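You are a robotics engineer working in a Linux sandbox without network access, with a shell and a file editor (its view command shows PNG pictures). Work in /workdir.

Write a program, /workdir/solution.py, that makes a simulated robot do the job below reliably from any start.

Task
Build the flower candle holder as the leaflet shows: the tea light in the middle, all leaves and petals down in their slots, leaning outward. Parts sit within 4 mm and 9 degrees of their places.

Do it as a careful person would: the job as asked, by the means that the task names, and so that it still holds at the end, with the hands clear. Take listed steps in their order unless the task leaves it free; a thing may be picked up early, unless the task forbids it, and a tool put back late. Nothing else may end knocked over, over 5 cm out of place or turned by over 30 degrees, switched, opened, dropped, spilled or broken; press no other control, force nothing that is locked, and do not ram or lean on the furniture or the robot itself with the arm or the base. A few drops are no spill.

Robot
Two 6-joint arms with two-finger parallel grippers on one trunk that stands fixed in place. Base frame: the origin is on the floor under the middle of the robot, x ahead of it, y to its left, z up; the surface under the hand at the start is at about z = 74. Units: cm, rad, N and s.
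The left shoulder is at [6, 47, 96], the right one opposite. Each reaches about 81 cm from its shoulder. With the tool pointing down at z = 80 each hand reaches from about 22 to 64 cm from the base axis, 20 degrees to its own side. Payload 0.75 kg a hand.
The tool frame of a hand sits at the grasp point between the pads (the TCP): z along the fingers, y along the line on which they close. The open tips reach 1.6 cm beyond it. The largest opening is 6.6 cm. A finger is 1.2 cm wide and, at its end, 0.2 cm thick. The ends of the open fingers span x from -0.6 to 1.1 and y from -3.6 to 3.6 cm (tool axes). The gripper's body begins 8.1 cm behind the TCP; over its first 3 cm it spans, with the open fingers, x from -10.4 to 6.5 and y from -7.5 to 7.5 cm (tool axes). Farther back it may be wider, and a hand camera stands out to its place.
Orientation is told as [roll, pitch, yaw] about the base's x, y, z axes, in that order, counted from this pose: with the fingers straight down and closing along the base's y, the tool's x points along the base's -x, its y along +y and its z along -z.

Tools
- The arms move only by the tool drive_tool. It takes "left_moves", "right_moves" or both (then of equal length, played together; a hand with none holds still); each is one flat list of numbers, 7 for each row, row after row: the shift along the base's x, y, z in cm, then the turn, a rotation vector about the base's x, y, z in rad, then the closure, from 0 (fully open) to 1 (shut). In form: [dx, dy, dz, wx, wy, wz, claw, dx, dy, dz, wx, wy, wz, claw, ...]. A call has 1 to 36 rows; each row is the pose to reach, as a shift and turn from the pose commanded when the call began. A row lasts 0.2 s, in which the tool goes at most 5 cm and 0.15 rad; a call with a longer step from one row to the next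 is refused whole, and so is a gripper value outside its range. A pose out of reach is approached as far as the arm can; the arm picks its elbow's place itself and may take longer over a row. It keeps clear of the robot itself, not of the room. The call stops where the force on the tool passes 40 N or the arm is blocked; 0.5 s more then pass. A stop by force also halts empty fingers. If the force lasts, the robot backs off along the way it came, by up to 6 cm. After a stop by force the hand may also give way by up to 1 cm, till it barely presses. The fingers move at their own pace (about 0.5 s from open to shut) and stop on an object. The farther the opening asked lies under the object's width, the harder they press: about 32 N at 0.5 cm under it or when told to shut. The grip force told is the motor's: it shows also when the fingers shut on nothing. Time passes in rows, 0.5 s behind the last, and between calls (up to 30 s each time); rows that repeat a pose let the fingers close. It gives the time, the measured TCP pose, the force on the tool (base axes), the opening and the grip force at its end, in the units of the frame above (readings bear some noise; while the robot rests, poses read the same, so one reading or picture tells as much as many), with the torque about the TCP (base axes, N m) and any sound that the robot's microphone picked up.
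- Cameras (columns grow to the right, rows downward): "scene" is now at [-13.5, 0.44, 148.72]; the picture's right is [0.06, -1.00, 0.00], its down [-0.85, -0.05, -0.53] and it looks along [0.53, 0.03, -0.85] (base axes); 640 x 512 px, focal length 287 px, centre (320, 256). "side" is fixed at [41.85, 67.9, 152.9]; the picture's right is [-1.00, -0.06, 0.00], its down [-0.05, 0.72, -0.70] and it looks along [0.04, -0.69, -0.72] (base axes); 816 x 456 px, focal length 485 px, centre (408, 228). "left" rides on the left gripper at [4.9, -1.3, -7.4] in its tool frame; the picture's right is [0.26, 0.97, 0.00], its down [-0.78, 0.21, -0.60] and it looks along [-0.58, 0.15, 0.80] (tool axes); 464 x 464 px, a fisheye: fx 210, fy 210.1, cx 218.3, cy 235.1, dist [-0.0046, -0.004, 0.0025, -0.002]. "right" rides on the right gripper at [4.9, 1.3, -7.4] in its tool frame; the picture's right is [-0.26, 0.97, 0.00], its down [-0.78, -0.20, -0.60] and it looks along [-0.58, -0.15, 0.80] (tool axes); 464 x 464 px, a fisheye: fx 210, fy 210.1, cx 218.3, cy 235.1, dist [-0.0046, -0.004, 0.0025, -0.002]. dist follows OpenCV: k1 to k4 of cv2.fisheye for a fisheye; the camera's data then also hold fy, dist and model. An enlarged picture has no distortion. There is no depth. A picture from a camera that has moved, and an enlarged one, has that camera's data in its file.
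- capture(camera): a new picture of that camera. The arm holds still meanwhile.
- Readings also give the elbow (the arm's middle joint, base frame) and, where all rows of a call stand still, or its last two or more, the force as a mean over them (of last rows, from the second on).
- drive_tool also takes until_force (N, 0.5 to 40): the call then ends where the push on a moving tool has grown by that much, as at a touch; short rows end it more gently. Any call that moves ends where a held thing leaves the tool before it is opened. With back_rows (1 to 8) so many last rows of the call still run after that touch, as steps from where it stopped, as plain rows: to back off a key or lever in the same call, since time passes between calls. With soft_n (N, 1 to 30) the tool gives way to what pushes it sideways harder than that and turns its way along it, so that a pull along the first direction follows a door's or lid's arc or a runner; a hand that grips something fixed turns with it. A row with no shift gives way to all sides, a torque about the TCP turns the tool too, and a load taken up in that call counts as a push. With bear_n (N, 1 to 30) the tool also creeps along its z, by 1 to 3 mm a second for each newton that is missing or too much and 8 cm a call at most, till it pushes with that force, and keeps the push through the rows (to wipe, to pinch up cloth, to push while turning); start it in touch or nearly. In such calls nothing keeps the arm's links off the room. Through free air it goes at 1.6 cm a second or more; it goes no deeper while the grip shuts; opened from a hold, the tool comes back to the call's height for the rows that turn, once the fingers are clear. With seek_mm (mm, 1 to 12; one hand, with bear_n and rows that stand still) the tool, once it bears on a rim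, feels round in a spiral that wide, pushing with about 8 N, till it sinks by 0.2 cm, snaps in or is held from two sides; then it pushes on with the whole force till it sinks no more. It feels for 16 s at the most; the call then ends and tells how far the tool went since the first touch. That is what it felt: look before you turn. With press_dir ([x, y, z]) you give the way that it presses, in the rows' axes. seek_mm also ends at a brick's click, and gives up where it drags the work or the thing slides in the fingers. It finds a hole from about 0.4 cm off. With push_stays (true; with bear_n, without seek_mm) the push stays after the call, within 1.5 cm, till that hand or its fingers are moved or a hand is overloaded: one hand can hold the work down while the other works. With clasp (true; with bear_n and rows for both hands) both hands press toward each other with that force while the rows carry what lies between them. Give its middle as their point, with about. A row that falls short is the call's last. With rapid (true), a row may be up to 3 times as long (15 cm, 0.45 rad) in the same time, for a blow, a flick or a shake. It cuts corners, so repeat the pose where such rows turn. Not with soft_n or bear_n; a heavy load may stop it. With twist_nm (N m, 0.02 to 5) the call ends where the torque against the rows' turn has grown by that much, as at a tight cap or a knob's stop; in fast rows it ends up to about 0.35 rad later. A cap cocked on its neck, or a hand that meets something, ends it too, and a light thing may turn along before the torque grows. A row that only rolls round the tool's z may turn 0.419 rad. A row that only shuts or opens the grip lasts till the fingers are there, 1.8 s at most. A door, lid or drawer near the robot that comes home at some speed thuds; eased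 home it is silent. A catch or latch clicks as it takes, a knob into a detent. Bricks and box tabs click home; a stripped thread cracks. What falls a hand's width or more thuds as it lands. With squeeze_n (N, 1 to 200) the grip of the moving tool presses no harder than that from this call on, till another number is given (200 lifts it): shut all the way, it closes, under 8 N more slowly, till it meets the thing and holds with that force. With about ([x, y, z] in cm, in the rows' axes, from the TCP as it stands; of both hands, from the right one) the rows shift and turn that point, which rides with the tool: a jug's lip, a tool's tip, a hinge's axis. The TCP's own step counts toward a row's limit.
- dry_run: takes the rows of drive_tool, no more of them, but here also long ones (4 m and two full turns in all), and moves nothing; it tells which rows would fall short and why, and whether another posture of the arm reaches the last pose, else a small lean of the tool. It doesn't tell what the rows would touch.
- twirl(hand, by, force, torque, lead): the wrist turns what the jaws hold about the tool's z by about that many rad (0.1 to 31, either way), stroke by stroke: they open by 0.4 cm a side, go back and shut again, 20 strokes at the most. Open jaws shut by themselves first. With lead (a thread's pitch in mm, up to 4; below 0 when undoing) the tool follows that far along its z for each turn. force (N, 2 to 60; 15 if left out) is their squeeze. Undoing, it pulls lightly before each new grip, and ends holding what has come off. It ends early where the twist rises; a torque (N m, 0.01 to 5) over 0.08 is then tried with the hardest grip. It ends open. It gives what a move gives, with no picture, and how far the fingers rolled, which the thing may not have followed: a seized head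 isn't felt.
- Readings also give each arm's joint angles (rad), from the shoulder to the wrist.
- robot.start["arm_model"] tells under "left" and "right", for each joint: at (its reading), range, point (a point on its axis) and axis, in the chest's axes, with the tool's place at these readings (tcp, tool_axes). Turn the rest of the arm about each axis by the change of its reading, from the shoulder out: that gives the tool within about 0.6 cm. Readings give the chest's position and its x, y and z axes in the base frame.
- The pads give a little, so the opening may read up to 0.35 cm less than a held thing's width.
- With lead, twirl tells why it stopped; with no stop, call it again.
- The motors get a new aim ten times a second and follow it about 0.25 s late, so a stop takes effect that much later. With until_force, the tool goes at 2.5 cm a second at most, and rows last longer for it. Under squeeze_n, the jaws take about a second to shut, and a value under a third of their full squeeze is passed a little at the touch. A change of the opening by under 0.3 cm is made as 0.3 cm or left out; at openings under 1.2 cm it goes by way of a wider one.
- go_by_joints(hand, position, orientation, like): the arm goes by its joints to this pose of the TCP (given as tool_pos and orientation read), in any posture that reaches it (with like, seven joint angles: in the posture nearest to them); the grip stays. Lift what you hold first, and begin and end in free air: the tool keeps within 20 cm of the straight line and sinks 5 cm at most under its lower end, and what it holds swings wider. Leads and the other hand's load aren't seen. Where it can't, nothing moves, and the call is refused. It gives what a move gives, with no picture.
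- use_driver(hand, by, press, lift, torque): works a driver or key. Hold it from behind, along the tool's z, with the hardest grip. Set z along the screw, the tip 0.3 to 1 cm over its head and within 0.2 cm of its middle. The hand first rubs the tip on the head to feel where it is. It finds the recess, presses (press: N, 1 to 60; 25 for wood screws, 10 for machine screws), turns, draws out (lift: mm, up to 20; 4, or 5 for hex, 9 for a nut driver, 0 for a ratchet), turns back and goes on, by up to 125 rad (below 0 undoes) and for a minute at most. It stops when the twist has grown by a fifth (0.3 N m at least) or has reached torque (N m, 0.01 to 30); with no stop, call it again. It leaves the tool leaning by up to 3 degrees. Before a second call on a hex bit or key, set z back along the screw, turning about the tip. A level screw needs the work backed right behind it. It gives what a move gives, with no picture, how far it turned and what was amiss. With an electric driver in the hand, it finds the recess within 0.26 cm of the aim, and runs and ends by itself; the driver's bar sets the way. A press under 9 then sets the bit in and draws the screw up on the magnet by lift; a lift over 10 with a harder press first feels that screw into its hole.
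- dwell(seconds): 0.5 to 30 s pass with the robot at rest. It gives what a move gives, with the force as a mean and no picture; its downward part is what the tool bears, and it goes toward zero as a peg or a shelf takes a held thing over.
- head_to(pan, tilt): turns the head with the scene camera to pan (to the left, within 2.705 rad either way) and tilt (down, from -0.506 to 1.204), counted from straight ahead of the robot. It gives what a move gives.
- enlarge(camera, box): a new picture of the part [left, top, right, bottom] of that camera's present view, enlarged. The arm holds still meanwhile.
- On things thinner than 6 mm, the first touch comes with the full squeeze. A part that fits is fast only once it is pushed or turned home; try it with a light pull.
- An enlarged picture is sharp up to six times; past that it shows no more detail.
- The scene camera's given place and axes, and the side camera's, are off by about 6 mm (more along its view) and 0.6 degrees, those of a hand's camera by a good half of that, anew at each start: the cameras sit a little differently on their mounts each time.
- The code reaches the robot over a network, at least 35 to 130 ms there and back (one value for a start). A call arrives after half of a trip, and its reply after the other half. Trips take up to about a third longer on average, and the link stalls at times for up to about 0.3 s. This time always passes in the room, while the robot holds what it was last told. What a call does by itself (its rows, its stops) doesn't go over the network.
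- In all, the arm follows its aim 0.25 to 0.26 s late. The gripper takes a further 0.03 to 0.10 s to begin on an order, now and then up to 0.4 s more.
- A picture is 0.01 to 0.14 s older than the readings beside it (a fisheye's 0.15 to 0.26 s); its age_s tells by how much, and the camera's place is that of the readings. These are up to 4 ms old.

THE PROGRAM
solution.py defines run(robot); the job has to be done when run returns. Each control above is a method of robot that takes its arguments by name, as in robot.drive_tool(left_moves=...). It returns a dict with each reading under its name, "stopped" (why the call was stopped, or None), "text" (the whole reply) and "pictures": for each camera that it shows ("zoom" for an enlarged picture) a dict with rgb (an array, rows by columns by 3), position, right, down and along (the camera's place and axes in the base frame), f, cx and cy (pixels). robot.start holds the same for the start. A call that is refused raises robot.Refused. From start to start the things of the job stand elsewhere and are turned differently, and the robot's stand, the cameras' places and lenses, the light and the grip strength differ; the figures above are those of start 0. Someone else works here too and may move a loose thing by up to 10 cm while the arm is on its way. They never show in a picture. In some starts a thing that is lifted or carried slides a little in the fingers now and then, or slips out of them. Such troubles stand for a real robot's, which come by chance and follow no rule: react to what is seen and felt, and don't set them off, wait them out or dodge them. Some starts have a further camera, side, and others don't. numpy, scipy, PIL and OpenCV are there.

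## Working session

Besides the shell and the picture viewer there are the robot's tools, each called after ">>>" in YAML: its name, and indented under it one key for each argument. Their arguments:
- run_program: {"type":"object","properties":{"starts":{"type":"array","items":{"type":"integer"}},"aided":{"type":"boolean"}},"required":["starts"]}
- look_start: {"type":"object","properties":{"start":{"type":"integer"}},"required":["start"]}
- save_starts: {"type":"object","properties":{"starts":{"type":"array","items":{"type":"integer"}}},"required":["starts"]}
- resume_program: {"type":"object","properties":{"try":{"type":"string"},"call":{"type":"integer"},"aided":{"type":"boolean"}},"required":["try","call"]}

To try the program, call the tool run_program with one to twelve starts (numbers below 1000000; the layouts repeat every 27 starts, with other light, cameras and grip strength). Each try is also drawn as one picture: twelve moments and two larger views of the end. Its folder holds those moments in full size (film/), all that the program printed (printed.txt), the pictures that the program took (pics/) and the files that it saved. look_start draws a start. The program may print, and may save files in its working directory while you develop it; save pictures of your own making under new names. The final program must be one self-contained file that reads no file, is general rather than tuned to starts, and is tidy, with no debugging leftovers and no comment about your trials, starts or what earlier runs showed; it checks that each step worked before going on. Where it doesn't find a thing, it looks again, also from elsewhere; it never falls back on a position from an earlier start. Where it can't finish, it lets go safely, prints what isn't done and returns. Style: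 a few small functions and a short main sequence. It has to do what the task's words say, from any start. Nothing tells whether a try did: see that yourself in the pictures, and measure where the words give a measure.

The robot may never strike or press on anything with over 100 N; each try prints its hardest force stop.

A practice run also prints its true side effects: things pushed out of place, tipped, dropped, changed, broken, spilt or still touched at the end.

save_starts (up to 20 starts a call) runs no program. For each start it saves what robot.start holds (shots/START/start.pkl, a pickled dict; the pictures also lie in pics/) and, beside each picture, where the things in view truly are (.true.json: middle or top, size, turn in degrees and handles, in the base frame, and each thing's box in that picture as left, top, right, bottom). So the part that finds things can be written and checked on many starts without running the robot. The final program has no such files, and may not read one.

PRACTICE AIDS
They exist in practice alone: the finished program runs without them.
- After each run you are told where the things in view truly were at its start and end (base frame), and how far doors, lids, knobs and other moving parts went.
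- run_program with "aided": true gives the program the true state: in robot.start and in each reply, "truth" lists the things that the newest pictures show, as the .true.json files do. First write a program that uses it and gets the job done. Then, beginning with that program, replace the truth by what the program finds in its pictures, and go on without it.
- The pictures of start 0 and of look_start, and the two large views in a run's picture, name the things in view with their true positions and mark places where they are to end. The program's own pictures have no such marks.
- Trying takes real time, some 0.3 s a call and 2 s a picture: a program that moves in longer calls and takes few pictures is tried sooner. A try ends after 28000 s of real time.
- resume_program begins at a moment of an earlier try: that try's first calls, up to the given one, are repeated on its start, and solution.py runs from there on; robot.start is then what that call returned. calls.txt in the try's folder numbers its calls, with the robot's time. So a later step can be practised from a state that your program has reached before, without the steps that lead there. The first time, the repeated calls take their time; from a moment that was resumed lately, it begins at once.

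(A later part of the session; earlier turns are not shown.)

```bash
cd /workdir; cat src/a_geometry.py src/b_kit.py src/c_vision.py
```

```text
"""Builds the flower candle holder: tea light, five leaves, five petals.

Poses are 4x4 matrices in the robot's base frame; lengths are in cm.
"""
import itertools
from collections import namedtuple

import cv2
import numpy as np
from scipy.interpolate import CubicSpline
from scipy.optimize import linear_sum_assignment
from scipy.spatial import KDTree
from scipy.spatial.transform import Rotation

# ---------------------------------------------------------------- geometry

DOWN = np.diag([-1.0, 1.0, -1.0])


def pose(place=(0, 0, 0), turn=(0, 0, 0)):
    matrix = np.eye(4)
    matrix[:3, :3] = cv2.Rodrigues(np.array(turn, float))[0]
    matrix[:3, 3] = place
    return matrix


def frame(axes, place):
    return pose(place, Rotation.from_matrix(axes).as_rotvec())


def inverse(matrix):
    return np.linalg.inv(matrix)


def apply(matrix, points):
    return np.asarray(points, float) @ matrix[:3, :3].T + matrix[:3, 3]


def turn_of(matrix):
    return Rotation.from_matrix(matrix[:3, :3]).as_rotvec()


def angle_between(a, b):
    return np.arccos(np.clip((np.sum(a[:3, :3] * b[:3, :3]) - 1) / 2, -1, 1))


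def heading(matrix):
    return np.arctan2(matrix[1, 0], matrix[0, 0])


def upright(place, yaw=0.0):
    return pose(place, (0, 0, yaw))


def raised(matrix, height):
    return pose((0, 0, height)) @ matrix


def swung(degrees, about):
    """A turn about the y axis through a point."""
    return pose(about, (0, np.radians(degrees), 0)) @ pose(np.negative(about))


def aim(place, azimuth=0.0, pitch=0.0, roll=0.0, twist=0.0):
    """Tool at a place, fingers leaning from straight down toward an azimuth (degrees)."""
    turn = Rotation.from_euler('ZXY', [azimuth, roll, -pitch], degrees=True).as_matrix()
    return frame(turn @ DOWN, place) @ upright((0, 0, 0), np.radians(twist))


def circle(radius, z, count=60):
    angle = np.linspace(0, 2 * np.pi, count, endpoint=False)
    return np.c_[radius * np.cos(angle), radius * np.sin(angle), np.full(count, z)]


def box(xs, ys, zs):
    return np.array(list(itertools.product(xs, ys, zs)), float)


def slab(length, width, heights):
    return box((-length / 2, length / 2), (-width / 2, width / 2), heights)


# ---------------------------------------------------------------- the kit

UNSEEN, FINGER, DARK, CLOTH, CREAM, WOOD, WAX, GREEN, PINK = range(9)

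# The outline of a union of convex pieces, with the colours expected on its two sides.
Shape = namedtuple('Shape', 'pieces inside outside by_warmth', defaults=[False])
Part = namedtuple('Part', 'name colour shape solid face waist width depth tab slots rests')

TABLE_TOP, STAND_TOP, BASE_TOP = 74.0, 75.8, 76.4
STAND_SLOTS = [(-4.5, -8), (-4.5, 0), (-4.5, 8), (4.5, -4), (4.5, 4)]
BASE_RADIUS, HOLE_DEPTH = 6.3, 0.7
LIGHT_RADIUS, LIGHT_HEIGHT = 1.9, 1.65
TAB_LENGTH, TAB_THICKNESS, SLOT_PLAY = 1.3, 0.5, 0.04
TAB_MIDDLE = (0, 0, -0.6)
SLOUCH = swung(3, TAB_MIDDLE)  # a free part leans outward by its slot's play


def blade_surface(length, widths, leans, thickness, cupping, squareness):
    """Rings of points along a blade that rises from the origin and leans toward x."""
    def along(values, where):
        return CubicSpline(np.linspace(0, 1, len(values)), values)(where)

    station = np.linspace(0, 0.99, 30)[:, None]
    share, fine = np.sin(station * np.pi / 2), np.linspace(0.0025, 0.9975, 200)
    spine = np.r_[0, np.cumsum(np.exp(1j * along(leans, fine)))] * length / len(fine)
    spine = np.interp(share, np.linspace(0, 1, len(spine)), spine)
    width, depth = along([*widths, 0], station), along(thickness, share) / 2
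    ring = circle(1, 0, 24)[:, :2].T
    across, through = np.sign(ring) * np.abs(ring) ** squareness
    y = width * across
    off = depth * width / np.hypot(width, depth / 2) * through - along(cupping, share) * y ** 2
    point = spine + 1j * off * np.exp(1j * along(leans, share))
    return np.stack([point.imag, y, point.real], -1)


def resting(solid, waist, swing, roll):
    """The pose of a thing that lies swung and rolled (degrees) on the plane z = 0, its waist over the origin."""
    turned = pose(turn=(np.radians(roll), 0, 0)) @ swung(swing, (0, 0, 0)) @ pose(-waist)
    return raised(turned, -apply(turned, solid)[:, 2].min())


def make_part(name, colour, tab_width, slot_radius, first_slot, rests, *blade):
    rings = blade_surface(*blade)
    tab = np.vstack([slab(TAB_THICKNESS, tab_width, (0, 0.2 - TAB_LENGTH)),
                     slab(TAB_THICKNESS - 0.24, tab_width - 0.24, (-TAB_LENGTH,))])
    pieces = [tab] + [np.vstack(pair) for pair in zip(rings, rings[1:])]
    widest = rings[rings[:, 0, 1].argmax(), 0]
    slots = [upright((0, 0, 0), np.radians(first_slot + 72 * k)) @ pose((slot_radius, 0, 0)) for k in range(5)]
    others = [c for c in (DARK, CLOTH, CREAM, WOOD, WAX, GREEN, PINK) if c != colour]
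    solid, waist = np.vstack([tab, *rings[::2, ::3]]), widest * (1, 0, 1)
    return Part(name, colour, Shape(pieces, [colour], others), solid, rings[3:22:2, 4:9:2].reshape(-1, 3), waist,
                2 * widest[1], TAB_LENGTH, tab_width, slots, [resting(solid, waist, *rest) for rest in rests])


def make_light():
    solid, waist = np.vstack([circle(LIGHT_RADIUS, z, 24) for z in (0, -LIGHT_HEIGHT)]), np.array([0, 0, -0.8])
    wax = Shape([circle(1.82, 0)], [WAX], [FINGER, DARK, CLOTH, CREAM, WOOD], True)
    return Part('tea light', WAX, wax, solid, circle(0.9, 0, 12), waist, 2 * LIGHT_RADIUS, HOLE_DEPTH, None,
                [pose((0, 0, LIGHT_HEIGHT - HOLE_DEPTH))], [resting(solid, waist, swing, 0) for swing in (0, 90)])


# Of the ways to lie on the table, the first is the one from which a thing can be taken to be put in.
LEAF = make_part('leaf', GREEN, 1.2, 4.9, 36, [(48, 0), (-152, 0), (50, 47), (50, -47)], 6.5,
                 (.621, .743, 1.166, 1.484, 1.433, 1.21, .871, .522, .237, .106),
                 (-.106, .502, 1.107, 1.248, 1.324), (.511, .432, .386), (-.006, -.004, -.146), 0.59)
PETAL = make_part('petal', PINK, 1.6, 3.1, 0, [(57, 0), (-138, 0)], 7.307,
                  (.819, .997, 1.582, 2.203, 2.489, 2.448, 2.236, 1.819, 1.282, .562),
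                  (.003, .356, .826, .948, .953), (.504, .645, .52), (.057, .032, .076), 0.86)
LIGHT = make_light()
KIT = LIGHT, LEAF, PETAL

RIM = Shape([np.vstack([circle(6.0, 0), circle(BASE_RADIUS, -0.3)])], [CREAM, WOOD], [DARK, CLOTH])


def placed(shape, where):
    return shape._replace(pieces=[apply(where, piece) for piece in shape.pieces])


def blade_of(part):
    return part.shape._replace(pieces=part.shape.pieces[1:])


def slot_shape(part, numbers):
    mouth = slab(TAB_THICKNESS + SLOT_PLAY, part.tab + SLOT_PLAY, (0,))
    return Shape([apply(part.slots[k], mouth) for k in numbers], [DARK], [CREAM, WOOD])


def fingertips(opening):
    tip = np.array([(-.2, 0, 1.58), (.8, 0, 1.58), (-.2, .16, 1.58), (.8, .16, 1.58),
                    (-.75, .15, 0), (.95, .15, 0), (-.4, .95, 0), (1.12, .87, 0)]) + (0, opening / 2, 0)
    return Shape([tip, tip * (1, -1, 1)], [FINGER, DARK], [CLOTH, CREAM, WOOD, WAX, GREEN, PINK])


# ---------------------------------------------------------------- pictures

class View:
    """An enlarged picture with its camera and a colour class for every pixel."""

    def __init__(self, picture, gain=1.0, mount=(0, 0, 0)):
        axes = np.array([picture['right'], picture['down'], picture['along']]).T
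        self.camera = frame(axes, picture['position']) @ pose(mount)
        self.focal, self.centre = picture['f'], np.array([picture['cx'], picture['cy']])
        self.rgb = cv2.GaussianBlur((picture['rgb'] * gain).astype(np.float32), (0, 0), 0.7)
        self.classes = classify(self.rgb)

    def depth(self, points):
        return np.maximum(apply(inverse(self.camera), points)[..., 2], 0.5)

    def project(self, points):
        local = apply(inverse(self.camera), points)
        return self.centre + self.focal * local[..., :2] / np.maximum(local[..., 2:], 0.5)

    def classes_at(self, points):
        return sample(self.classes, self.project(points), cv2.INTER_NEAREST)

    def hide(self, shape, where, margin):
        """Blanks out a thing that is accounted for, with a margin in pixels."""
        self.classes[cv2.dilate(outline(self, shape, where)[2], np.ones((2 * margin + 1,) * 2)) > 0] = UNSEEN


def sample(image, pixels, how=cv2.INTER_LINEAR):
    found = cv2.remap(image, np.atleast_2d(pixels[..., 0]).astype(np.float32),
                      np.atleast_2d(pixels[..., 1]).astype(np.float32), how)
    return found.reshape(pixels.shape[:-1] + image.shape[2:])


def warmth_of(rgb):
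    return (rgb[..., 0] - rgb[..., 2]) / (rgb.max(-1) + 15)


def classify(rgb):
    red, green, blue = rgb.transpose(2, 0, 1)
    top, warmth = rgb.max(2), warmth_of(rgb)
    scale = top + 15
    rules = [(GREEN, (green - np.maximum(red, blue) > 0.1 * scale) & (top > 30)),
             (PINK, (red - green > 0.13 * scale) & (blue - green > -0.04 * scale) & (top > 50)),
             (DARK, top < 52),
             (WAX, warmth > 0.58),
             (CLOTH, warmth < -0.04),
             (DARK, top < 0.68 * cv2.dilate(top, np.ones((9, 9), np.uint8))),
             (WOOD, warmth > 0.28)]
    classes = np.select([test for _, test in rules], [name for name, _ in rules], CREAM).astype(np.uint8)
    blobs = cv2.connectedComponents(((top < 52) & (classes == DARK)).astype(np.uint8))[1]
    from_border = np.setdiff1d(np.r_[blobs[-1], blobs[:, 0], blobs[:, -1]], 0)
    classes[np.isin(blobs, from_border)] = FINGER
    return classes


def white_balance(view):
    """Channel gains that give the table cloth its usual blue."""
    grid = box(np.arange(28, 62, 0.5), np.arange(-45, 45, 0.5), (TABLE_TOP,))
    colours = sample(view.rgb, view.project(grid))
    colours = colours[colours.max(1) > 55]
    warmth = (colours[:, 0] - colours[:, 2]) / colours.max(1)
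    cloth = np.median(colours[warmth < np.percentile(warmth, 70)], axis=0)
    return np.array([0.85, 1.0, 1.17]) * cloth[1] / cloth


def outline(view, shape, where):
    """Points of a shape that lie on its outline in a picture, their outward normals there, and its mask."""
    mask = np.zeros(view.classes.shape, np.uint8)
    points, normals = [np.zeros((0, 3))], [np.zeros((0, 2))]
    for piece in shape.pieces:
        pixels = view.project(apply(where, piece)).astype(np.float32)
        first = cv2.convexHull(pixels, returnPoints=False).ravel()
        second = np.roll(first, -1)
        cv2.fillConvexPoly(mask, (pixels[first] * 16).astype(np.int32), 1, shift=4)
        sides = pixels[second] - pixels[first]
        lengths = np.linalg.norm(sides, axis=1) + 1e-6
        marks = np.arange(1.5, lengths.sum(), max(3, lengths.sum() / 200))
        side = np.searchsorted(np.cumsum(lengths), marks).clip(0, len(sides) - 1)
        left = ((np.cumsum(lengths)[side] - marks) / lengths[side])[:, None]
        points.append(piece[first[side]] * left + piece[second[side]] * (1 - left))
        normals.append(sides[side, ::-1] * (1, -1) / lengths[side, None])
    points, normals = np.vstack(points), np.vstack(normals)
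    beyond = view.project(apply(where, points)) + 1.8 * normals
    free = (beyond > 4).all(1) & (beyond < np.array(mask.shape[::-1]) - 5).all(1)
    free[free] = mask[tuple(beyond[free].round().astype(int).T[::-1])] == 0
    return points[free], normals[free], mask


def match_edges(view, shape, where, reach, lowest=-np.inf):
    """Outline points that have a fitting edge within reach (cm): points, normals, edge pixels, number sought."""
    points, normals, _ = outline(view, shape, where)
    points, normals = points[points[:, 2] > lowest], normals[points[:, 2] > lowest]
    if not len(points):
        return points, normals, normals, 0
    pixels = view.project(apply(where, points))
    span = int(max(2, reach * view.focal / view.depth(apply(where, points)).mean())) + 3
    steps = np.arange(-span, span + 0.1, 0.5)
    lines = pixels[:, None] + steps[:, None] * normals[:, None]
    classes, colours = sample(view.classes, lines, cv2.INTER_NEAREST), sample(view.rgb, lines)
    if shape.by_warmth:
        colours = 350 * warmth_of(colours)[..., None]
    fitting = np.isin(classes[:, :-10], shape.inside) & np.isin(classes[:, 10:], shape.outside)
    slope = np.linalg.norm(np.gradient(colours, axis=1), axis=2)
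    strength = slope[:, 5:-5] * fitting * (1 - 0.6 * np.abs(steps[5:-5]) / span)
    near = strength.argmax(1)[:, None] + np.arange(2, 9)
    weights = np.take_along_axis(slope, near, 1) ** 3 + 1e-9
    edges = pixels + normals * ((steps[near] * weights).sum(1) / weights.sum(1))[:, None]
    good = strength.max(1) > 3
    in_sight = good | np.isin(classes[:, 2 * span - 6:2 * span + 7], shape.inside + shape.outside).all(1)
    return points[good], normals[good], edges[good], max(in_sight.sum(), len(points) / 4)


def fit(views, shapes, start, slack, reaches, pivot=(0, 0, 0), prior=None, lowest=-np.inf):
    """The pose at which the shapes lie on the pictures' edges, and the share of their outline that does.

    slack tells how far it may be from the prior: degrees about and cm along its own axes, at the pivot.
    """
    where, about = start, pose(pivot)
    prior = start if prior is None else prior
    stiffness = 1 / np.r_[np.radians(slack[:3]), slack[3:]]
    for reach in reaches:
        matches = [(view, *match_edges(view, shape, where, reach, lowest)) for view in views for shape in shapes]
        for _ in range(4):
            off = inverse(prior @ about) @ where @ about
            rows, gaps, hits = [np.diag(stiffness)], [-stiffness * np.r_[turn_of(off), off[:3, 3]]], 0
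            for view, points, normals, edges, _ in matches:
                pixels = view.project(apply(where, points))
                gap = ((edges - pixels) * normals).sum(1)
                pull = np.stack([((view.project(apply(where, points + step)) - pixels) * normals).sum(1)
                                 for step in 0.01 * np.eye(3)], 1) / 0.01
                tolerance = np.maximum(0.6, reach / 3 * np.linalg.norm(pull, axis=1))
                weight = 0.7 / np.hypot(tolerance, gap)
                rows.append(np.c_[np.cross(points - pivot, pull), pull] * weight[:, None])
                gaps.append(gap * weight)
                hits += (np.abs(gap) < 1.5 * tolerance).sum()
            step = np.linalg.lstsq(np.vstack(rows), np.concatenate(gaps), rcond=None)[0]
            where = where @ about @ pose(step[3:], step[:3]) @ inverse(about)
    return where, hits / max(1, sum(match[-1] for match in matches))


def template_of(view, shape, where):
    """Rates pixels in a shape's colour: for it where it covers them, against it just outside."""
    mask = outline(view, shape, where)[2]
    return (1.7 * mask - 0.7 * cv2.dilate(mask, np.ones((11, 11), np.uint8))).astype(np.float32)


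def slide_onto(view, shape, where, radius):
    """Shifts a pose across the line of sight, by up to radius (cm), to where the picture shows the shape."""
    template = template_of(view, shape, where)
    if not template.any():
        return where
    depth = view.depth(where[:3, 3])
    reach = int(np.clip(radius * view.focal / depth, 1, 200))
    seen = np.pad(np.isin(view.classes, shape.inside), reach).astype(np.float32)
    scores = cv2.matchTemplate(seen, template, cv2.TM_CCORR)
    offsets = np.mgrid[-reach:reach + 1, -reach:reach + 1][::-1].reshape(2, -1).T
    best = offsets[(scores.ravel() * (1 - 0.3 * (offsets ** 2).sum(1) / reach ** 2)).argmax()]
    return pose(view.camera[:3, :2] @ best * depth / view.focal) @ where
```

```bash
cd /workdir; cat src/d_arm.py src/e_find.py
```

```text
# ---------------------------------------------------------------- arms

UPPER_ARM, FOREARM, HAND = np.array([5.955, 0, 30.0]), 30.0, 19.98
CRANK = np.arctan2(UPPER_ARM[0], UPPER_ARM[2])
LOWEST = np.array([-3.05, -1.81, CRANK + 0.15, -3.05, 0.1, -3.05])
HIGHEST = np.array([3.05, 1.22, 3.1, 3.05, 2.19, 3.05])
USUAL_LAGS = np.array([(-3, -46, -14, -3, -3, -2), (3, -5, -3, 3, 3, 2)]) / 1000
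LAG_SPREAD = np.array([3, 10, 5, 1, 1, 1]) / 1000
LAG_PER_CM = np.outer((-0.9, -0.28), (0, 1, 0, 0, 0, 0)) / 1000  # the shoulder sags more with the reach
FULL_OPENING, SQUEEZE, TRAVEL_HEIGHT = 6.6, 30, 90.0
WIDE_BOX = [100, 45, 340, 285]


class Trouble(Exception):
    """A step did not work out."""


class Arm:
    """One arm with its gripper and hand camera; makes up for the sag and friction of its soft joints."""

    def __init__(self, robot, hand):
        self.robot, self.hand, self.reading = robot, hand, robot.start
        self.side = 1 if hand == 'left' else -1
        self.shoulder = np.add(robot.start['arm_model'][hand]['point'][1], robot.start['chest position'])
        self.lens = robot.start['pictures'][hand]
        self.command, self.lags, self.claw = self.angles, USUAL_LAGS.copy(), 0.0
        self.gain, self.mount = 1.0, np.zeros(3)
        self.part, self.hold, self.gripped, self.missed = None, None, 0.0, []

    @property
    def tool(self):
        turn = Rotation.from_euler('xyz', self.reading[self.hand + '_orientation']).as_matrix()
        return frame(turn @ DOWN, self.reading[self.hand + '_tool_pos'])

    @property
    def angles(self):
        return self.solve(self.tool)

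    @property
    def opening(self):
        return self.reading[self.hand + '_width']

    @property
    def held(self):
        """The pose of the thing in the fingers; 'hold' is the tool's pose in that thing's frame."""
        return self.tool @ inverse(self.hold)

    def forward(self, q):
        return (upright(self.shoulder, q[0]) @ pose(turn=(0, q[1], 0)) @ pose(UPPER_ARM, (0, q[2], 0))
                @ upright((0, 0, FOREARM), q[3]) @ pose(turn=(0, q[4], 0)) @ upright((0, 0, HAND), q[5]))

    def solve(self, tool):
        """Joint angles for a tool pose, elbow up; the arm comes out straight if the pose is too far."""
        x, y, z = tool[:3, 3] - HAND * tool[:3, 2] - self.shoulder
        upper = np.linalg.norm(UPPER_ARM)
        bend = np.arccos(min(1, (x * x + y * y + z * z - upper ** 2 - FOREARM ** 2) / (2 * upper * FOREARM)))
        lean = np.arctan2(np.hypot(x, y), z) - np.arctan2(FOREARM * np.sin(bend), upper + FOREARM * np.cos(bend))
        waist = np.arctan2(y, x)
        wrist = (pose(turn=(0, 0, waist)) @ pose(turn=(0, lean + bend, 0))).T[:3, :3] @ tool[:3, :3]
        return np.array([waist, lean - CRANK, bend + CRANK, np.arctan2(wrist[1, 2], wrist[0, 2]),
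                         np.arccos(min(1, wrist[2, 2])), np.arctan2(wrist[2, 1], -wrist[2, 0])])

    def strain(self, tool):
        """How awkward a pose is: 0 if easy, about 1 near a limit, infinite beyond one."""
        q = self.solve(tool)
        room = np.minimum(q - LOWEST, HIGHEST - q)
        if room.min() < 0.02:
            return np.inf
        return np.sum(np.maximum(0, 1 - room / (0.1, 0.1, 0.6, 0.2, 0.4, 0.2)) ** 2) * 2

    def strain_near(self, tool):
        """The mean strain at a pose and on the ways to it."""
        return (2 * self.strain(tool) + self.strain(raised(tool, 6)) + self.strain(tool @ pose((0, 0, -7)))) / 4

    def reluctance(self, tool):
        """The cost of trying a grip like one that has failed."""
        return sum(6 * np.exp(-(angle_between(tool, other) / 0.5) ** 2 - np.sum((tool - other)[:3, 3] ** 2) / 16)
                   for other in self.missed)

    def rows_for(self, a, b, pace):
        """How many rows the way from one posture to another takes."""
        a, b = self.forward(a), self.forward(b)
        return max(np.linalg.norm((b - a)[:3, 3]) / pace, np.linalg.norm(turn_of(b @ inverse(a))) / 0.12)

    def play(self, path, **options):
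        """Drives through a list of joint commands, with further ones between those that lie far apart."""
        path = [self.command] + [np.clip(q, LOWEST, HIGHEST) for q in path]
        path = [q for a, b in zip(path, path[1:]) for q in np.linspace(a, b, int(self.rows_for(a, b, 4) / 1.1) + 2)[1:]]
        for first in range(0, len(path), 36):
            begin, rows = self.forward(self.command), []
            for q in path[first:first + 36]:
                tool = self.forward(q)
                rows += [*(tool - begin)[:3, 3], *turn_of(tool @ inverse(begin)), self.claw]
            self.reading = self.robot.drive_tool(**{self.hand + '_moves': [float(v) for v in rows]}, **options)
            self.command = q
            if self.reading['stopped']:
                self.command = self.angles
                raise Trouble(f"{self.hand} arm stopped: {self.reading['stopped']}")

    def line(self, start, end, pace):
        """Joint angles from start to end, with the tool's height changing evenly."""
        marks = np.linspace(start, end, 13)
        path = np.linspace(start, end, int(12 * max(self.rows_for(a, b, pace) for a, b in zip(marks, marks[1:]))) + 2)
        for q, height in zip(path, np.linspace(self.forward(start)[2, 3], self.forward(end)[2, 3], len(path))):
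            q[:3] = self.solve(raised(self.forward(q), height - self.forward(q)[2, 3]))[:3]
        return path

    def move_joints(self, q, pace=3.5, free=True):
        """Brings the joints to q, leading each by its lag. In free air it ends with their friction unloaded."""
        q = np.clip(q, LOWEST, HIGHEST)
        path, moving = self.line(self.angles, q, pace), np.abs(q - self.angles) > 0.0005
        way = (path[-1] > path[-2]).astype(int), np.arange(6)
        reach = np.linalg.norm((apply(self.forward(q), (0, 0, -10)) - self.shoulder)[:2])
        lags = self.lags + LAG_PER_CM * (reach - 50)
        rest = q + lags.mean(0)
        self.play([np.where(moving, step + lags[way], rest) for step in (*path, q, q)] + [rest] * free)
        if free:
            self.lags[way] += 0.5 * moving * (q - self.angles).clip(-0.01, 0.01)
            self.lags = self.lags.clip(USUAL_LAGS - LAG_SPREAD, USUAL_LAGS + LAG_SPREAD)

    def move(self, tool, pace=3.5, free=True):
        if self.strain(tool) == np.inf:
            raise Trouble(f'{self.hand} arm cannot reach {tool[:3, 3].round(1)}')
        self.move_joints(self.solve(tool), pace, free)

    def lean(self, force):
        """Presses down about so many newtons harder, by the shoulder's spring."""
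        self.play([self.command + (0, 0.01 * force * share, 0, 0, 0, 0) for share in (0.25, 0.5, 0.75, 1, 1)])

    def wiggle(self):
        """Lets the hand circle outward by a few millimetres and back, under the same pressure."""
        turn = np.linspace(0, 7 * np.pi, 36)
        swing = np.sin(turn / 7) * np.exp(1j * turn)
        self.play([self.command + (0.007 * s.real, 0, 0, 0, 0.016 * s.imag, 0) for s in swing])

    def touch_down(self):
        """Lowers the hand by small steps until it stays behind or meets a push."""
        start, push = self.tool, np.inf
        for depth in np.arange(0.25, 2.5, 0.25):
            self.move(raised(start, -depth), 0.3, free=False)
            before, push = push, self.reading[self.hand + '_force'][2]
            trace('  down', None, depth=depth, lag=self.tool[2, 3] - start[2, 3] + depth, force=push)
            if self.tool[2, 3] > start[2, 3] - depth + 0.3 or push > before + 5:
                break
        self.move_joints(self.angles)

    def rise(self, height=TRAVEL_HEIGHT):
        """Straight up, as far as the arm's reach allows."""
        if self.tool[2, 3] < height - 1:
            self.move_joints(self.solve(raised(self.tool, height - self.tool[2, 3])), 2.5)

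    def travel(self, tool):
        """Up, across and down to a pose."""
        self.rise()
        self.move_joints(self.solve(raised(tool, max(0, TRAVEL_HEIGHT - tool[2, 3]))))
        if tool[2, 3] < TRAVEL_HEIGHT:
            self.move(tool, 2.5)

    def park(self):
        self.travel(aim((32, 48 * self.side, TRAVEL_HEIGHT), 0, 20))
        self.reset(self.command)

    def reset(self, q):
        """Goes to a posture by an absolute command; after a stop the commanded pose isn't known otherwise."""
        tool = self.forward(q)
        self.reading = self.robot.go_by_joints(
            hand=self.hand, position=tool[:3, 3].tolist(), like=np.insert(q, 2, 0).tolist(),
            orientation=Rotation.from_matrix(tool[:3, :3] @ DOWN).as_euler('xyz').tolist())
        self.command = q

    def open(self, opening=FULL_OPENING):
        self.claw, self.part = max(0.0, 1 - opening / FULL_OPENING), None
        self.play([self.command] * 3)

    def squeeze(self, force):
        self.claw = 1.0
        self.play([self.command] * 6, squeeze_n=force)

    def grasp(self, part, where, width):
        """Shuts the fingers on a thing and checks that they have it by the expected width."""
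        self.squeeze(SQUEEZE)
        trace('shut', None, width=self.opening)
        if not width - 0.3 < self.opening < width + (0.1 if width == part.width else 0.5):
            self.open()
            raise Trouble(f'the fingers have missed the {part.name}')
        self.part, self.hold, self.gripped, self.missed = part, inverse(where) @ self.tool, self.opening, []

    def look(self, window=WIDE_BOX):
        return View(self.robot.enlarge(camera=self.hand, box=window)['pictures']['zoom'], self.gain, self.mount)

    def look_closely(self, view, point, half=32):
        """A narrow picture round a point of an earlier view."""
        x, y, z = apply(inverse(view.camera), point)
        scale = self.lens['f'] * np.arctan2(np.hypot(x, y), z) / np.hypot(x, y)
        u, v = np.clip((self.lens['cx'] + scale * x, self.lens['cy'] + scale * y), 60, 400)
        return self.look([int(u - half), int(v - half), int(u + half), int(v + half)])

    def calibrate(self):
        """Finds the camera's colour cast and its place relative to the fingers."""
        self.reset(self.solve(aim((38, 14 * self.side, 94), -30 * self.side, 15)))
        self.open()
        picture = self.robot.enlarge(camera=self.hand, box=[120, 120, 340, 340])['pictures']['zoom']
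        self.gain = white_balance(View(picture))
        view = View(picture, self.gain)
        seen, _ = fit([view], [fingertips(self.opening)], self.tool, (.1, .1, .1, .5, .5, .5),
                      (1.0, .8, .6, .4, .3, .2, .1, .05))
        self.mount = view.camera[:3, :3].T @ (self.tool - seen)[:3, 3]


# ---------------------------------------------------------------- finding things

CELL = 0.25
MAP = np.stack(np.meshgrid(np.arange(21, 80, CELL), np.arange(-52, 52, CELL), indexing='ij'), -1)
Survey = namedtuple('Survey', 'base stock strays clutter')
TABLE_MIDDLE = np.array([42.0, 0.0, BASE_TOP])
ROBOT_FRONT = box((17.5,), np.arange(-56, 57, 2), (76, 80, 84))
LYING_HEIGHT, FARTHEST = TABLE_TOP + 1.4, 68


def from_above(view, height):
    """The picture's colour classes on a map of the table at a given height."""
    return view.classes_at(np.dstack([MAP, np.full(MAP.shape[:2], height)]))


def share_in_ring(classes, colours, inner, outer):
    offsets = np.arange(-int(outer / CELL), int(outer / CELL) + 1) * CELL
    radius = np.hypot(offsets[:, None], offsets)
    ring = ((radius >= inner) & (radius <= outer)).astype(np.float32)
    return cv2.filter2D(np.isin(classes, colours).astype(np.float32), -1, ring / ring.sum())


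def peak(scores, height, least, near, radius):
    scores = np.where(np.linalg.norm(MAP - near[:2], axis=2) < radius, scores, -np.inf)
    if scores.max() < least:
        return None
    return np.r_[MAP[np.unravel_index(scores.argmax(), scores.shape)], height]


def spot_base(view, near, radius, least):
    top = from_above(view, BASE_TOP)
    scores = (share_in_ring(top, [CREAM, WAX], 0, BASE_RADIUS) - 2 * share_in_ring(top, [CLOTH], 0, BASE_RADIUS - 0.8)
              - 2 * share_in_ring(top, [CREAM], BASE_RADIUS + 0.7, BASE_RADIUS + 3))
    return peak(scores, BASE_TOP, least, near, radius)


def spot_light(view, height, near, radius):
    return peak(share_in_ring(from_above(view, height), [WAX], 0, LIGHT_RADIUS), height, 0.35, near, radius)


def patches(cells, least, most):
    """Middles of the connected patches of a map with an area between two limits, the nearest to the robot first."""
    count, blobs = cv2.connectedComponents(cv2.morphologyEx(cells.astype(np.uint8), cv2.MORPH_OPEN, np.ones((3, 3))))
    found = [MAP[blobs == blob] for blob in range(1, count)]
    return sorted((np.r_[patch.mean(0), LYING_HEIGHT] for patch in found
                   if least < len(patch) * CELL ** 2 < most and patch[:, 0].mean() < FARTHEST), key=tuple)


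def leaflet_cells(view):
    """The part of the map that shows the leaflet, which stands at its far end."""
    pale = (from_above(view, LYING_HEIGHT) == CREAM).astype(np.uint8)
    cells = np.zeros_like(pale)
    for contour in cv2.findContours(cv2.morphologyEx(pale, cv2.MORPH_OPEN, np.ones((3, 3))), cv2.RETR_EXTERNAL,
                                    cv2.CHAIN_APPROX_NONE)[0]:
        if contour[:, 0, 1].max() == len(MAP) - 1:
            cv2.fillConvexPoly(cells, cv2.convexHull(contour), 1)
    return cells > 0


def spot_strays(view, part):
    """Places of loose things of a kind, the leaflet's pictures aside. The tea light may show its metal cup only."""
    top = np.where(leaflet_cells(view), UNSEEN, from_above(view, LYING_HEIGHT))
    found = patches(top == part.colour, 2, 80)
    return found or (patches((top != CLOTH) & (top != UNSEEN), 4, 25) if part is LIGHT else [])


def shows(view, part, where):
    return np.mean(view.classes_at(apply(where, part.face)) == part.colour)


def spot_stock(view, part):
    """Poses of the parts of one kind that stand in their stand."""
    top = from_above(view, STAND_TOP)
    wood = cv2.morphologyEx((top == WOOD).astype(np.uint8), cv2.MORPH_OPEN, np.ones((3, 3), np.uint8))
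    count, blobs = cv2.connectedComponents(cv2.dilate(wood, np.ones((9, 9), np.uint8)) | (top == part.colour))
    best = []
    for blob in range(1, count):
        cells = MAP[(blobs == blob) & (wood == 1)]
        if len(cells) * CELL ** 2 < 60:
            continue
        middle, (length, width), angle = cv2.minAreaRect(cells.astype(np.float32))
        for turn in (0, 180):
            stand = upright((*middle, STAND_TOP), np.radians(angle + turn + 90 * (length > width)))
            places = [stand @ pose((*slot, 0)) @ SLOUCH for slot in STAND_SLOTS]
            best = max(best, [place for place in places if shows(view, part, place) > 0.4],
                       key=lambda found: sum(shows(view, part, place) for place in found))
    return best


def survey(view, flower):
    """Where things lie, roughly, as a picture of the whole table shows them; None if the base doesn't show."""
    middle = flower.spot(view, TABLE_MIDDLE, 28, 0.1)
    if middle is None:
        return None
    base = upright(middle, heading(flower.pose))
    stock = {part.name: spot_stock(view, part) if part is not LIGHT else [] for part in KIT}
    wood = cv2.morphologyEx((from_above(view, STAND_TOP) == WOOD).astype(np.uint8), cv2.MORPH_OPEN, np.ones((5, 5)))
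    stands = MAP[::3, ::3][wood[::3, ::3] > 0]
    leaflet = MAP[::6, ::6][leaflet_cells(view)[::6, ::6]]
    clutter = [ROBOT_FRONT] + [np.c_[cells, np.full(len(cells), height)] for cells, height in
                               ((stands, STAND_TOP), (leaflet, 77), (leaflet, 82), (leaflet, 87))]
    for part in KIT:
        clutter += [apply(place, part.solid[::2]) for place in stock[part.name]]
        for place in stock[part.name] + [base @ part.slots[k] @ SLOUCH for k in flower.filled[part.name]]:
            view.hide(part.shape, place, 4)
    strays = {part.name: spot_strays(view, part) for part in KIT}
    trace('survey', None, base=middle, stock=[len(v) for v in stock.values()], strays=[np.round(v)[:, :2].tolist() if v else 0 for v in strays.values()], view=view)
    return Survey(middle, stock, strays, np.vstack(clutter))


class Flower:
    """The base as last seen, and which of its seats are filled."""

    def __init__(self):
        self.pose = pose(TABLE_MIDDLE)
        self.filled = {part.name: set() for part in KIT}

    def empty(self, part):
        return [k for k in range(len(part.slots)) if k not in self.filled[part.name]]

    @property
    def level(self):
        """The base's pose for planning, flat on the table whatever the last picture's tilt."""
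        return upright((*self.pose[:2, 3], BASE_TOP), heading(self.pose))

    @property
    def solid(self):
        """Points on the base and on the things that are in."""
        base = [circle(radius, 0, int(8 * radius)) for radius in np.arange(BASE_RADIUS, 1, -0.8)]
        parts = [apply(part.slots[k] @ SLOUCH, part.solid) for part in KIT for k in self.filled[part.name]]
        return apply(self.pose, np.vstack([*base, circle(BASE_RADIUS, -1.2), *parts]))

    def shapes(self):
        """The rim and the empty slots, then the parts that are in."""
        return [RIM] + [slot_shape(part, self.empty(part)) for part in (LEAF, PETAL)] + [
            placed(blade_of(part), part.slots[k] @ SLOUCH) for part in (LEAF, PETAL) for k in self.filled[part.name]]

    def spot(self, view, near, radius, least):
        """The base's rough place in a picture, or None. The tea light marks it once it is in."""
        if self.empty(LIGHT):
            return spot_base(view, near, radius, least)
        light = spot_light(view, BASE_TOP + LIGHT.slots[0][2, 3], near, radius)
        return None if light is None else np.r_[light[:2], BASE_TOP]

    def evidence(self, view, where):
        """How well the empty and the filled slots show, were the base at a given pose."""
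        return sum(shows(view, part, where @ slot) if k in self.filled[part.name] else
                   np.mean(view.classes_at(apply(where @ slot, slab(0.15, part.tab - 0.5, (0,)))) == DARK)
                   for part in (LEAF, PETAL) for k, slot in enumerate(part.slots))

    def find(self, view, radius):
        """Looks for the base within a radius of where it was, turned any way."""
        middle = self.spot(view, self.pose[:3, 3], radius, -0.1)
        found = self.level if middle is None else upright(middle, heading(self.pose))
        rings = [RIM] + [placed(LIGHT.shape, LIGHT.slots[k]) for k in self.filled[LIGHT.name]]
        found = fit([view], rings, found, (1, 1, 0.1, 3, 3, 1), (1.5, 1.2, 0.9, 0.6, 0.4, 0.2))[0]
        yaw = max(np.radians(range(-180, 180, 2)),
                  key=lambda turn: self.evidence(view, found @ pose(turn=(0, 0, turn))) - 0.5 * abs(turn))
        found, share = fit([view], self.shapes(), found @ pose(turn=(0, 0, yaw)), (2, 2, 4, 1, 1, 1),
                           (0.4, 0.3, 0.2, 0.1, 0.05))
        trace('base', found, share=share, moved=(found - self.pose)[:3, 3], yaw=np.degrees(yaw), view=view, shapes=self.shapes())
        if share < 0.4:
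            raise Trouble('the base is not clearly seen')
        self.pose = found

    def hidden_in(self, view):
        """Blanks out the leaves and petals that are in, wherever they show in a picture."""
        found, share = fit([view], self.shapes(), self.level, (3, 3, 3, 1.5, 1.5, 1.5), (1.5, 1.2, .9, .6, .4, .2))
        if share > 0: trace('  flower', found, share=share, moved=(found - self.pose)[:3, 3])
        if share > 0.5:
            self.pose = found
        for part in (LEAF, PETAL):
            for k in self.filled[part.name]:
                view.hide(part.shape, self.pose @ part.slots[k] @ SLOUCH, 4)
        return view

    def track(self, views):
        """Follows the base through a small move of the camera."""
        found, share = fit(views[:1], self.shapes(), self.pose, (1, 1, 1, 1, 1, 1), (0.5, 0.3, 0.2, 0.1))
        trace('  track', None, share=share, rel=inverse(self.pose) @ found, view=views[0], shapes=self.shapes(), pose=found)
        if share < 0.4:
            raise Trouble('the base is no longer where it was')
        self.pose = fit(views, self.shapes()[:3], found, (.1, .1, .2, .1, .1, .03), (0.1, 0.05, 0.03))[0]
```

```bash
cd /workdir; cat src/f_pick.py src/g_base.py src/h_place.py
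```

```text
# ---------------------------------------------------------------- grips

# 'hold' is the tool's pose in the gripped thing's frame.
Grip = namedtuple('Grip', 'cost hold width')
FINGERTIP, PAD = np.array([0.3, 0.0, 1.58]), np.array([0.25, 0.0, 1.1])
BODY = box((-10.4, 6.5), (-7.5, 7.5), (-20.0, -8.1))
GRIP_PLAY = 1.7


def bearing(arm, place):
    return np.degrees(np.arctan2(*(place - arm.shoulder)[1::-1]))


def tip_at(place, azimuth, pitch):
    """The tool's pose with the middle of its fingertips at a place."""
    return aim(place, azimuth, pitch) @ pose(-FINGERTIP)


def pinching(middle, width):
    """The tool's pose that has both pads on a thing's edges, given with its origin midway between them."""
    return middle @ pose((0, 0, width / 2 * abs(middle[1, 2])) - PAD)


def lean_of(tool):
    """How far the fingers lean from straight down toward x, in degrees."""
    return (np.degrees(np.arctan2(tool[0, 2], -tool[2, 2])) + 110) % 360 - 110


def placing_grips(part):
    """Grips with which a thing can be put in: on a blade's edges where it is widest, on the light's upper half."""
    if part is LIGHT:
        return [Grip((pitch / 15) ** 2 + (turn / 90) ** 2,
                     tip_at((0, 0, 0.5 * np.sin(np.radians(pitch)) - 0.8), turn, pitch), part.width)
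                for turn in range(-90, 91, 15) for pitch in range(6, 46, 3)]
    return [Grip((pitch - 22) ** 2 / 100 + roll ** 2 / 80 + twist ** 2 / 150,
                 pinching(aim(part.waist, 0, pitch, roll, twist), part.width), part.width)
            for pitch in range(10, 39, 4) for roll in (0, -8, 8, -15, 15) for twist in (0, -7, 7, -14, 14)]


def fetching_grips(part):
    """Grips across a thing's waist or tab from all round, rated by how well it shows and can be laid down."""
    pinches = [(part.waist, part.width, roll) for roll in (0, -8, 8)]
    pinches += [(TAB_MIDDLE, part.tab, roll) for roll in (0, -12, 12, -24, 24) if part is not LIGHT]
    grips = []
    for (point, width, roll), pitch, twist in itertools.product(pinches, range(-180, 180, 8), (0, np.pi)):
        hold = pinching(aim(point, 0, pitch) @ pose(turn=(np.radians(roll), 0, 0)) @ pose(turn=(0, 0, twist)), width)
        lean, hidden = lean_of(part.rests[0] @ hold) * np.cos(twist), -apply(inverse(hold), part.waist)[0]
        grips.append(Grip(roll ** 2 / 200 + max(0, hidden) + max(0, -lean - 30, lean - 50) / 10, hold, width))
    return grips


PLACING_GRIPS = {part.name: placing_grips(part) for part in KIT}
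FETCHING_GRIPS = {part.name: fetching_grips(part) for part in KIT}


def crowding(tool, obstacles, width, floor=TABLE_TOP):
    """The cost of nearing obstacles or the floor, for a gripper whose wedge-shaped fingers close on a width."""
    x, y, z = apply(inverse(tool), obstacles).T
    y, back, opening = np.abs(y), FINGERTIP[2] - z, min(FULL_OPENING, width + GRIP_PLAY)
    fingers = np.max([-back, back - 10, np.abs(x - 0.3) - 0.6 - 0.15 * back,
                      width / 2 - y, 0.92 * (y - opening / 2 - 0.2) - 0.4 * back], 0).min()
    body = np.max([z + 7.2, np.abs(x + 2) - 8.5, y - 7.5], 0).min()
    tips, underside = (apply(tool, points)[..., 2].min() - floor for points in (fingertips(opening).pieces, BODY))
    return 15 * min(0, fingers - 0.7) ** 2 + 20 * min(0, tips) ** 2 + 4 * min(0, body - 2, underside - 2) ** 2


def seat_strain(arm, seat, hold):
    """How awkward it is to bring a hold to a seat, which may turn out to lie a little differently."""
    turned = [min(12, arm.strain(seat @ pose(turn=(0, -0.09, yaw)) @ hold)) for yaw in (-0.11, 0.11)]
    return (arm.strain_near(seat @ hold) + np.mean(turned)) / 2


# ---------------------------------------------------------------- taking things

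def stands(where):
    return where[2, 2] > 0.95


def lowest_point(part, where):
    return apply(where, part.solid)[:, 2].min()


def see_loose(view, part, guess, radius):
    """The pose of a thing that lies or stands within a radius of a guess."""
    if part is LIGHT:
        shape, slack, lowest = part.shape, (5, 5, 0.1), -np.inf
    elif stands(guess):
        shape, slack, lowest = blade_of(part), (3, 1.2, 2), 0.3
    else:
        shape, slack, lowest = part.shape, (2.5 + radius,) * 3, -np.inf
    reaches = (0.8, 0.6) * (radius > 1) + (0.4, 0.3, 0.2, 0.1, 0.05)
    start = slide_onto(view, shape, guess, radius)
    where, share = fit([view], [shape], start, (*slack, 3, 3, 3), reaches, part.waist, lowest=lowest)
    trace('loose', where, share=share, moved=(where - guess)[:3, 3], view=view, shapes=[shape])
    if share < 0.45:
        raise Trouble(f'the {part.name} is not where it was')
    return where


def see_held(part, guess, views, lowest=-np.inf):
    """The pose of a held part, which may have swung between the pads; it doesn't show below 'lowest'."""
    slack, tries = (2, 3, 2, .2, .2, .2), []
    for swing in (0, 15, -15, 30, -30):
        start = guess @ swung(swing, part.waist)
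        tries.append(fit(views[:1], [part.shape], start, slack, (0.4, 0.3, 0.2, 0.1), part.waist, lowest=lowest))
        if tries[-1][1] > 0.75:
            break
    where, share = max(tries, key=lambda found: found[1] + 0.15 * (found is tries[0]))
    trace('  held', None, share=share, tries=len(tries), rel=inverse(guess @ pose(part.waist)) @ where @ pose(part.waist), view=views[0], shapes=[part.shape], pose=where)
    if share < 0.45:
        raise Trouble(f'the {part.name} has shifted in the fingers')
    return fit(views, [part.shape], where, slack, (0.1, 0.05, 0.03), part.waist, lowest=lowest)[0]


class Picking:
    """A thing about to be taken; the hand's camera keeps its pose, 'where', up to date."""

    def __init__(self, arm, flower, clutter, part, where):
        self.arm, self.flower, self.clutter, self.part, self.where = arm, flower, clutter, part, where
        if part is LIGHT and stands(where):
            self.where = upright(where[:3, 3], np.radians(bearing(arm, where[:3, 3])))

    @property
    def obstacles(self):
        return np.vstack([self.clutter, self.flower.solid])

    def best(self, grips, seat=None):
        """Cost and grip of the easiest way to take the thing, and to bring it to a seat if one is given."""
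        arm, obstacles, floor, best = self.arm, self.obstacles, lowest_point(self.part, self.where), (np.inf, None)
        for grip in sorted(grips, key=lambda grip: grip.cost):
            tool, cost = self.where @ grip.hold, grip.cost
            if cost < best[0] and tool[2, 2] < -0.6:
                cost += arm.strain_near(tool) + arm.reluctance(tool)
                cost += 4 * (1 + tool[2, 2]) if seat is None else seat_strain(arm, seat, grip.hold)
                if cost < best[0]:
                    cost += crowding(tool, obstacles, grip.width, floor)
                    best = min(best, (cost, grip), key=lambda option: option[0])
        return best

    def approach(self, grip, gap, radius):
        """Brings the fingers to a gap short of their grip, and looks again."""
        tool = self.where @ grip.hold @ pose((0, 0, -gap))
        self.arm.travel(tool) if gap > 5 else self.arm.move(tool, 1.5 if gap else 1)
        self.where = see_loose(self.flower.hidden_in(self.arm.look()), self.part, self.where, radius)

    def grip(self, grips, seat=None):
        """Closes in on the thing with the best of some grips and shuts the fingers."""
        grip = self.best(grips, seat)[1]
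        if grip is None:
            raise Trouble(f'the {self.part.name} is out of reach')
        try:
            self.close_in(grip, grips, seat)
        except Trouble:
            self.arm.missed.append(self.where @ grip.hold)
            raise

    def close_in(self, grip, grips, seat):
        arm = self.arm
        arm.open(grip.width + GRIP_PLAY)
        self.approach(grip, 7, 5)
        alike = [other for other in grips if other.width == grip.width and angle_between(other.hold, grip.hold) < 0.5]
        cost, other = self.best(alike, seat)
        grip = other or grip
        trace('plan', None, cost=cost, hand=arm.hand, width=grip.width, lean=lean_of(self.part.rests[0] @ grip.hold), slope=np.degrees(np.arccos(-(self.where @ grip.hold)[2, 2])), roll=np.degrees(np.arcsin(grip.hold[1, 2])), flip=grip.hold[1, 1] < 0, crowd=crowding(self.where @ grip.hold, self.obstacles, grip.width, lowest_point(self.part, self.where)))
        self.approach(grip, 3, 1.5)
        for _ in range(3):
            self.approach(grip, 0, 0.6)
            if np.abs(inverse(self.where @ grip.hold) @ arm.tool)[:3, 3].max() < 0.15:
                break
        trace('grip', inverse(self.where @ grip.hold) @ arm.tool)
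        arm.grasp(self.part, self.where, grip.width)
        if grip.width == self.part.tab:  # the pads set a tab square
            arm.hold = aim(TAB_MIDDLE, 0, lean_of(grip.hold), 0, 180 * (grip.hold[1, 1] < 0)) @ pose(-PAD)

    def take(self, grips, seat=None):
        self.grip(grips, seat)
        self.draw_out() if stands(self.where) and self.part is not LIGHT else self.lift()

    def lift(self):
        """Lifts the thing, first shifting it out from under anything that overhangs it."""
        obstacles, points = KDTree(self.obstacles), apply(self.where, self.part.solid)

        def cost(shift):
            way = [shift * share + (0, 0, 0.5) for share in (0.5, 1)] + [shift + (0, 0, up) for up in range(1, 7)]
            gaps = np.array([obstacles.query(points + step)[0].min() for step in way])
            return np.sum(np.maximum(0, 0.7 - gaps)) + 0.1 * np.linalg.norm(shift)

        shift, start = min([np.zeros(3), *circle(2, 0, 12), *circle(4, 0, 12)], key=cost), self.arm.tool
        trace('out', None, shift=shift, cost=cost(shift), straight=cost(np.zeros(3)))
        for height in (0.5, 4)[not shift.any():]:
            self.arm.move_joints(self.arm.solve(pose(shift + (0, 0, height)) @ start), 0.7)

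    def draw_out(self):
        """Sets a gripped part straight in its slot, where it would jam otherwise, and lifts it clear."""
        arm, part = self.arm, self.part
        standing, tab = arm.held, box((-TAB_THICKNESS / 2,), (-0.3, 0, 0.3), (-0.5, -0.7, -0.9))
        for lean in (-3, -5, -1, -4):
            straight = standing @ swung(lean, TAB_MIDDLE) @ arm.hold
            arm.move(straight, 0.3, free=False)
            arm.move(raised(straight, 2.5), 0.4, free=False)
            for _ in range(2):
                trace('lift', None, rise=arm.tool[2, 3] - straight[2, 3], width=arm.opening)
                view = arm.look()
                if np.mean(view.classes_at(apply(see_held(part, arm.held, [view]), tab)) == part.colour) > 0.7:
                    return
                trace('jam')
                arm.wiggle()
        arm.move(straight, 0.3)
        arm.open()
        raise Trouble(f'the {part.name} is stuck in its slot')


# ---------------------------------------------------------------- moving the base

EASY_REACH, LONGEST_REACH = 54.5, 59.0


def easiest_touch(arm, place, obstacles):
    """Azimuth and pitch of the easiest way to bring the fingertips to a place."""
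    def cost(turn, pitch):
        tool = tip_at(place, bearing(arm, place) + turn, pitch)
        return 2 * arm.strain_near(tool) + (pitch / 15) ** 2 + (turn / 90) ** 2 + crowding(tool, obstacles, 0)

    turn, pitch = min(itertools.product(range(-90, 91, 15), range(6, 46, 3)), key=lambda angles: cost(*angles))
    return bearing(arm, place) + turn, pitch


def reach_to(arms, place):
    return max(np.linalg.norm((place - arm.shoulder)[:2]) for arm in arms)


def work_spot(arms, base, obstacles):
    """A free place for the base that both arms reach well."""
    def cost(spot):
        way = np.linspace(base[:2], spot[:2], 12)[1:]
        gaps = np.linalg.norm(way[:, None] - obstacles[:, :2], axis=2).min(1) - BASE_RADIUS
        return (max(0, reach_to(arms, spot) - EASY_REACH) + 0.1 * np.linalg.norm(spot - base)
                + 3 * max(0, 1 - gaps.min()) + max(0, 5 - gaps[-1]))

    return min(box(np.arange(30, 40), np.arange(-8, 9), base[2:]), key=cost)


def drag_base(arm, arms, flower, scene):
    """Pulls the base to where both arms reach it: with the fingertips in its middle, or by the tea light in it."""
    azimuth, pitch = easiest_touch(arm, scene.base, scene.clutter)
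    arm.open()
    arm.travel(tip_at(scene.base + (0, 0, 9), azimuth, pitch))
    flower.pose = upright(scene.base, heading(flower.pose))
    flower.find(arm.look(), 12)
    base = flower.pose[:3, 3]
    spot = work_spot(arms, base, scene.clutter)
    trace('drag', None, base=base, spot=spot, azimuth=azimuth, pitch=pitch)
    shares = np.linspace(0, 1, int(np.linalg.norm(spot - base) / 3) + 3)
    if flower.empty(LIGHT):
        azimuth, pitch = easiest_touch(arm, base, scene.clutter)
        arm.move(tip_at(base + (0, 0, 2.5), azimuth, pitch), 2)
        flower.find(arm.look(), 3)
        base = flower.pose[:3, 3]
        arm.open(1.0)
        arm.move(tip_at(base + (0, 0, 0.8), azimuth, pitch), 1)
        way = (spot - base) * (1 + 1.2 / np.linalg.norm(spot - base))
        tools = [tip_at(base + way * share - (0, 0, HOLE_DEPTH + 1), azimuth, pitch - max(0, pitch - 15) * share)
                 for share in shares]
    else:
        Picking(arm, flower, scene.clutter, LIGHT, flower.pose @ LIGHT.slots[0]).grip(PLACING_GRIPS[LIGHT.name])
        tools = [pose((spot - base) * share - (0, 0, 0.2)) @ arm.tool for share in shares]
    for tool in tools:
        arm.move_joints(arm.solve(tool), 0.7, free=False)
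    if arm.part:
        arm.open(5.6)
    arm.move(raised(arm.tool, 3), 1)
    flower.pose = upright(spot, heading(flower.pose))




# ---------------------------------------------------------------- putting things in

class Placing:
    """A held thing on its way into its seat, both followed by the hand's camera."""

    def __init__(self, arm, flower, part, number):
        self.arm, self.flower, self.part, self.number, self.slot = arm, flower, part, number, part.slots[number]
        if part is LIGHT:
            turn = np.radians(bearing(arm, flower.pose[:3, 3]) + 180) - heading(arm.hold) - heading(flower.pose)
            self.slot = upright(self.slot[:3, 3], turn)
        arm.travel(raised(flower.level @ self.slot, part.depth + 5) @ arm.hold)
        view = arm.look()
        arm.hold = inverse(see_held(part, arm.held, [view])) @ arm.tool
        view.hide(part.shape, arm.held, 1)
        flower.find(view, 4)

    @property
    def offset(self):
        """The held thing's pose relative to its seat."""
        return inverse(self.flower.pose @ self.slot) @ self.arm.held

    def look(self):
        views = [self.arm.look()]
        views.append(self.arm.look_closely(views[0], apply(self.arm.held, (0, 0, -0.8))))
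        self.flower.track(views)
        lowest = 0.1 - (inverse(self.flower.pose) @ self.arm.held)[2, 3]
        self.arm.hold = inverse(see_held(self.part, self.arm.held, views, lowest)) @ self.arm.tool
        trace('OFFSET', self.offset, end=apply(self.offset, (0, 0, -self.part.depth - self.slot[2, 3])))

    def go(self, place, pace, free=True):
        """Brings the thing to a place relative to its seat.

        The wrist's true tilt is not quite the read one, so the base looks tilted while the arm's shifts stay level.
        """
        goal = self.flower.pose @ self.slot @ pose(place)
        shift = (goal - self.arm.held)[:3, 3]
        drift = pose(np.cross(np.cross(self.flower.pose[:3, 2], (0, 0, 1)), shift))
        self.flower.pose = drift @ self.flower.pose
        self.arm.move(drift @ goal @ self.arm.hold, pace, free)

    def lower_end(self):
        """Looks where the thing's lower end is, from the middle of the seat's mouth."""
        self.look()
        return apply(self.offset, (0, 0, -self.part.depth))

    def enter(self):
        """Feels for the seat with light touches, aiming off by what they miss, till the lower end is in."""
        depth, lead = self.part.depth, np.array([0.03, 0.0])
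        self.go((*lead, depth + 1.5), 1)
        self.look()
        for _ in range(8):
            self.go((*lead, depth + 0.7), 0.5)
            self.look()
            self.go((*lead, depth - 0.45), 0.3, free=False)
            end = self.lower_end()
            lead = (lead - 0.5 * end[:2]).clip(-0.25, 0.25)
            if end[2] > -0.3 and np.hypot(*end[:2]) < 0.16:
                trace('wiggle')
                self.arm.lean(0.6)
                self.arm.wiggle()
                end = self.lower_end()
            if end[2] < -0.3:
                return
            trace('miss')
            self.arm.move(raised(self.arm.tool, 0.6), 0.5)
        raise Trouble(f'the {self.part.name} does not go in')

    def push_home(self):
        for force in (1,) if self.part is LIGHT else (1, 2.5, 4):
            trace('push', None, force=force)
            self.go((0, 0, 0), 0.3, free=False)
            self.arm.lean(force)
            if force > 2:
                self.arm.wiggle()
            self.look()
            if self.offset[2, 3] < 0.12:
                return

    def release(self):
        """Lets go, backs off and checks that the thing sits in its seat."""
        arm, part = self.arm, self.part
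        arm.move_joints(arm.angles)
        arm.open(part.width + 1.2)
        arm.move(arm.tool @ pose((0, 0, -4)), 1)
        view = arm.look()
        self.flower.track([view])
        if not sits(view, part, self.flower.pose @ self.slot):
            raise Trouble(f'the {part.name} is not quite in')
        self.flower.filled[part.name].add(self.number)


def sits(view, part, seat):
    """Whether a thing is down in its seat."""
    where, share = fit([view], [part.shape], seat @ SLOUCH, (2, 3, 1, .02, .02, .5), (.6, .4, .3, .2, .1, .05),
                       TAB_MIDDLE, lowest=0.3 - part.slots[0][2, 3])
    off = inverse(seat) @ where
    trace('SEATED', off, share=share, view=view, shapes=[part.shape], pose=where)
    return share > 0.6 and off[2, 3] < 0.3 and off[2, 2] > np.cos(np.radians(8))


def put_in(arm, flower, part, number):
    placing = Placing(arm, flower, part, number)
    placing.enter()
    try:
        placing.push_home()
    finally:
        placing.release()
```

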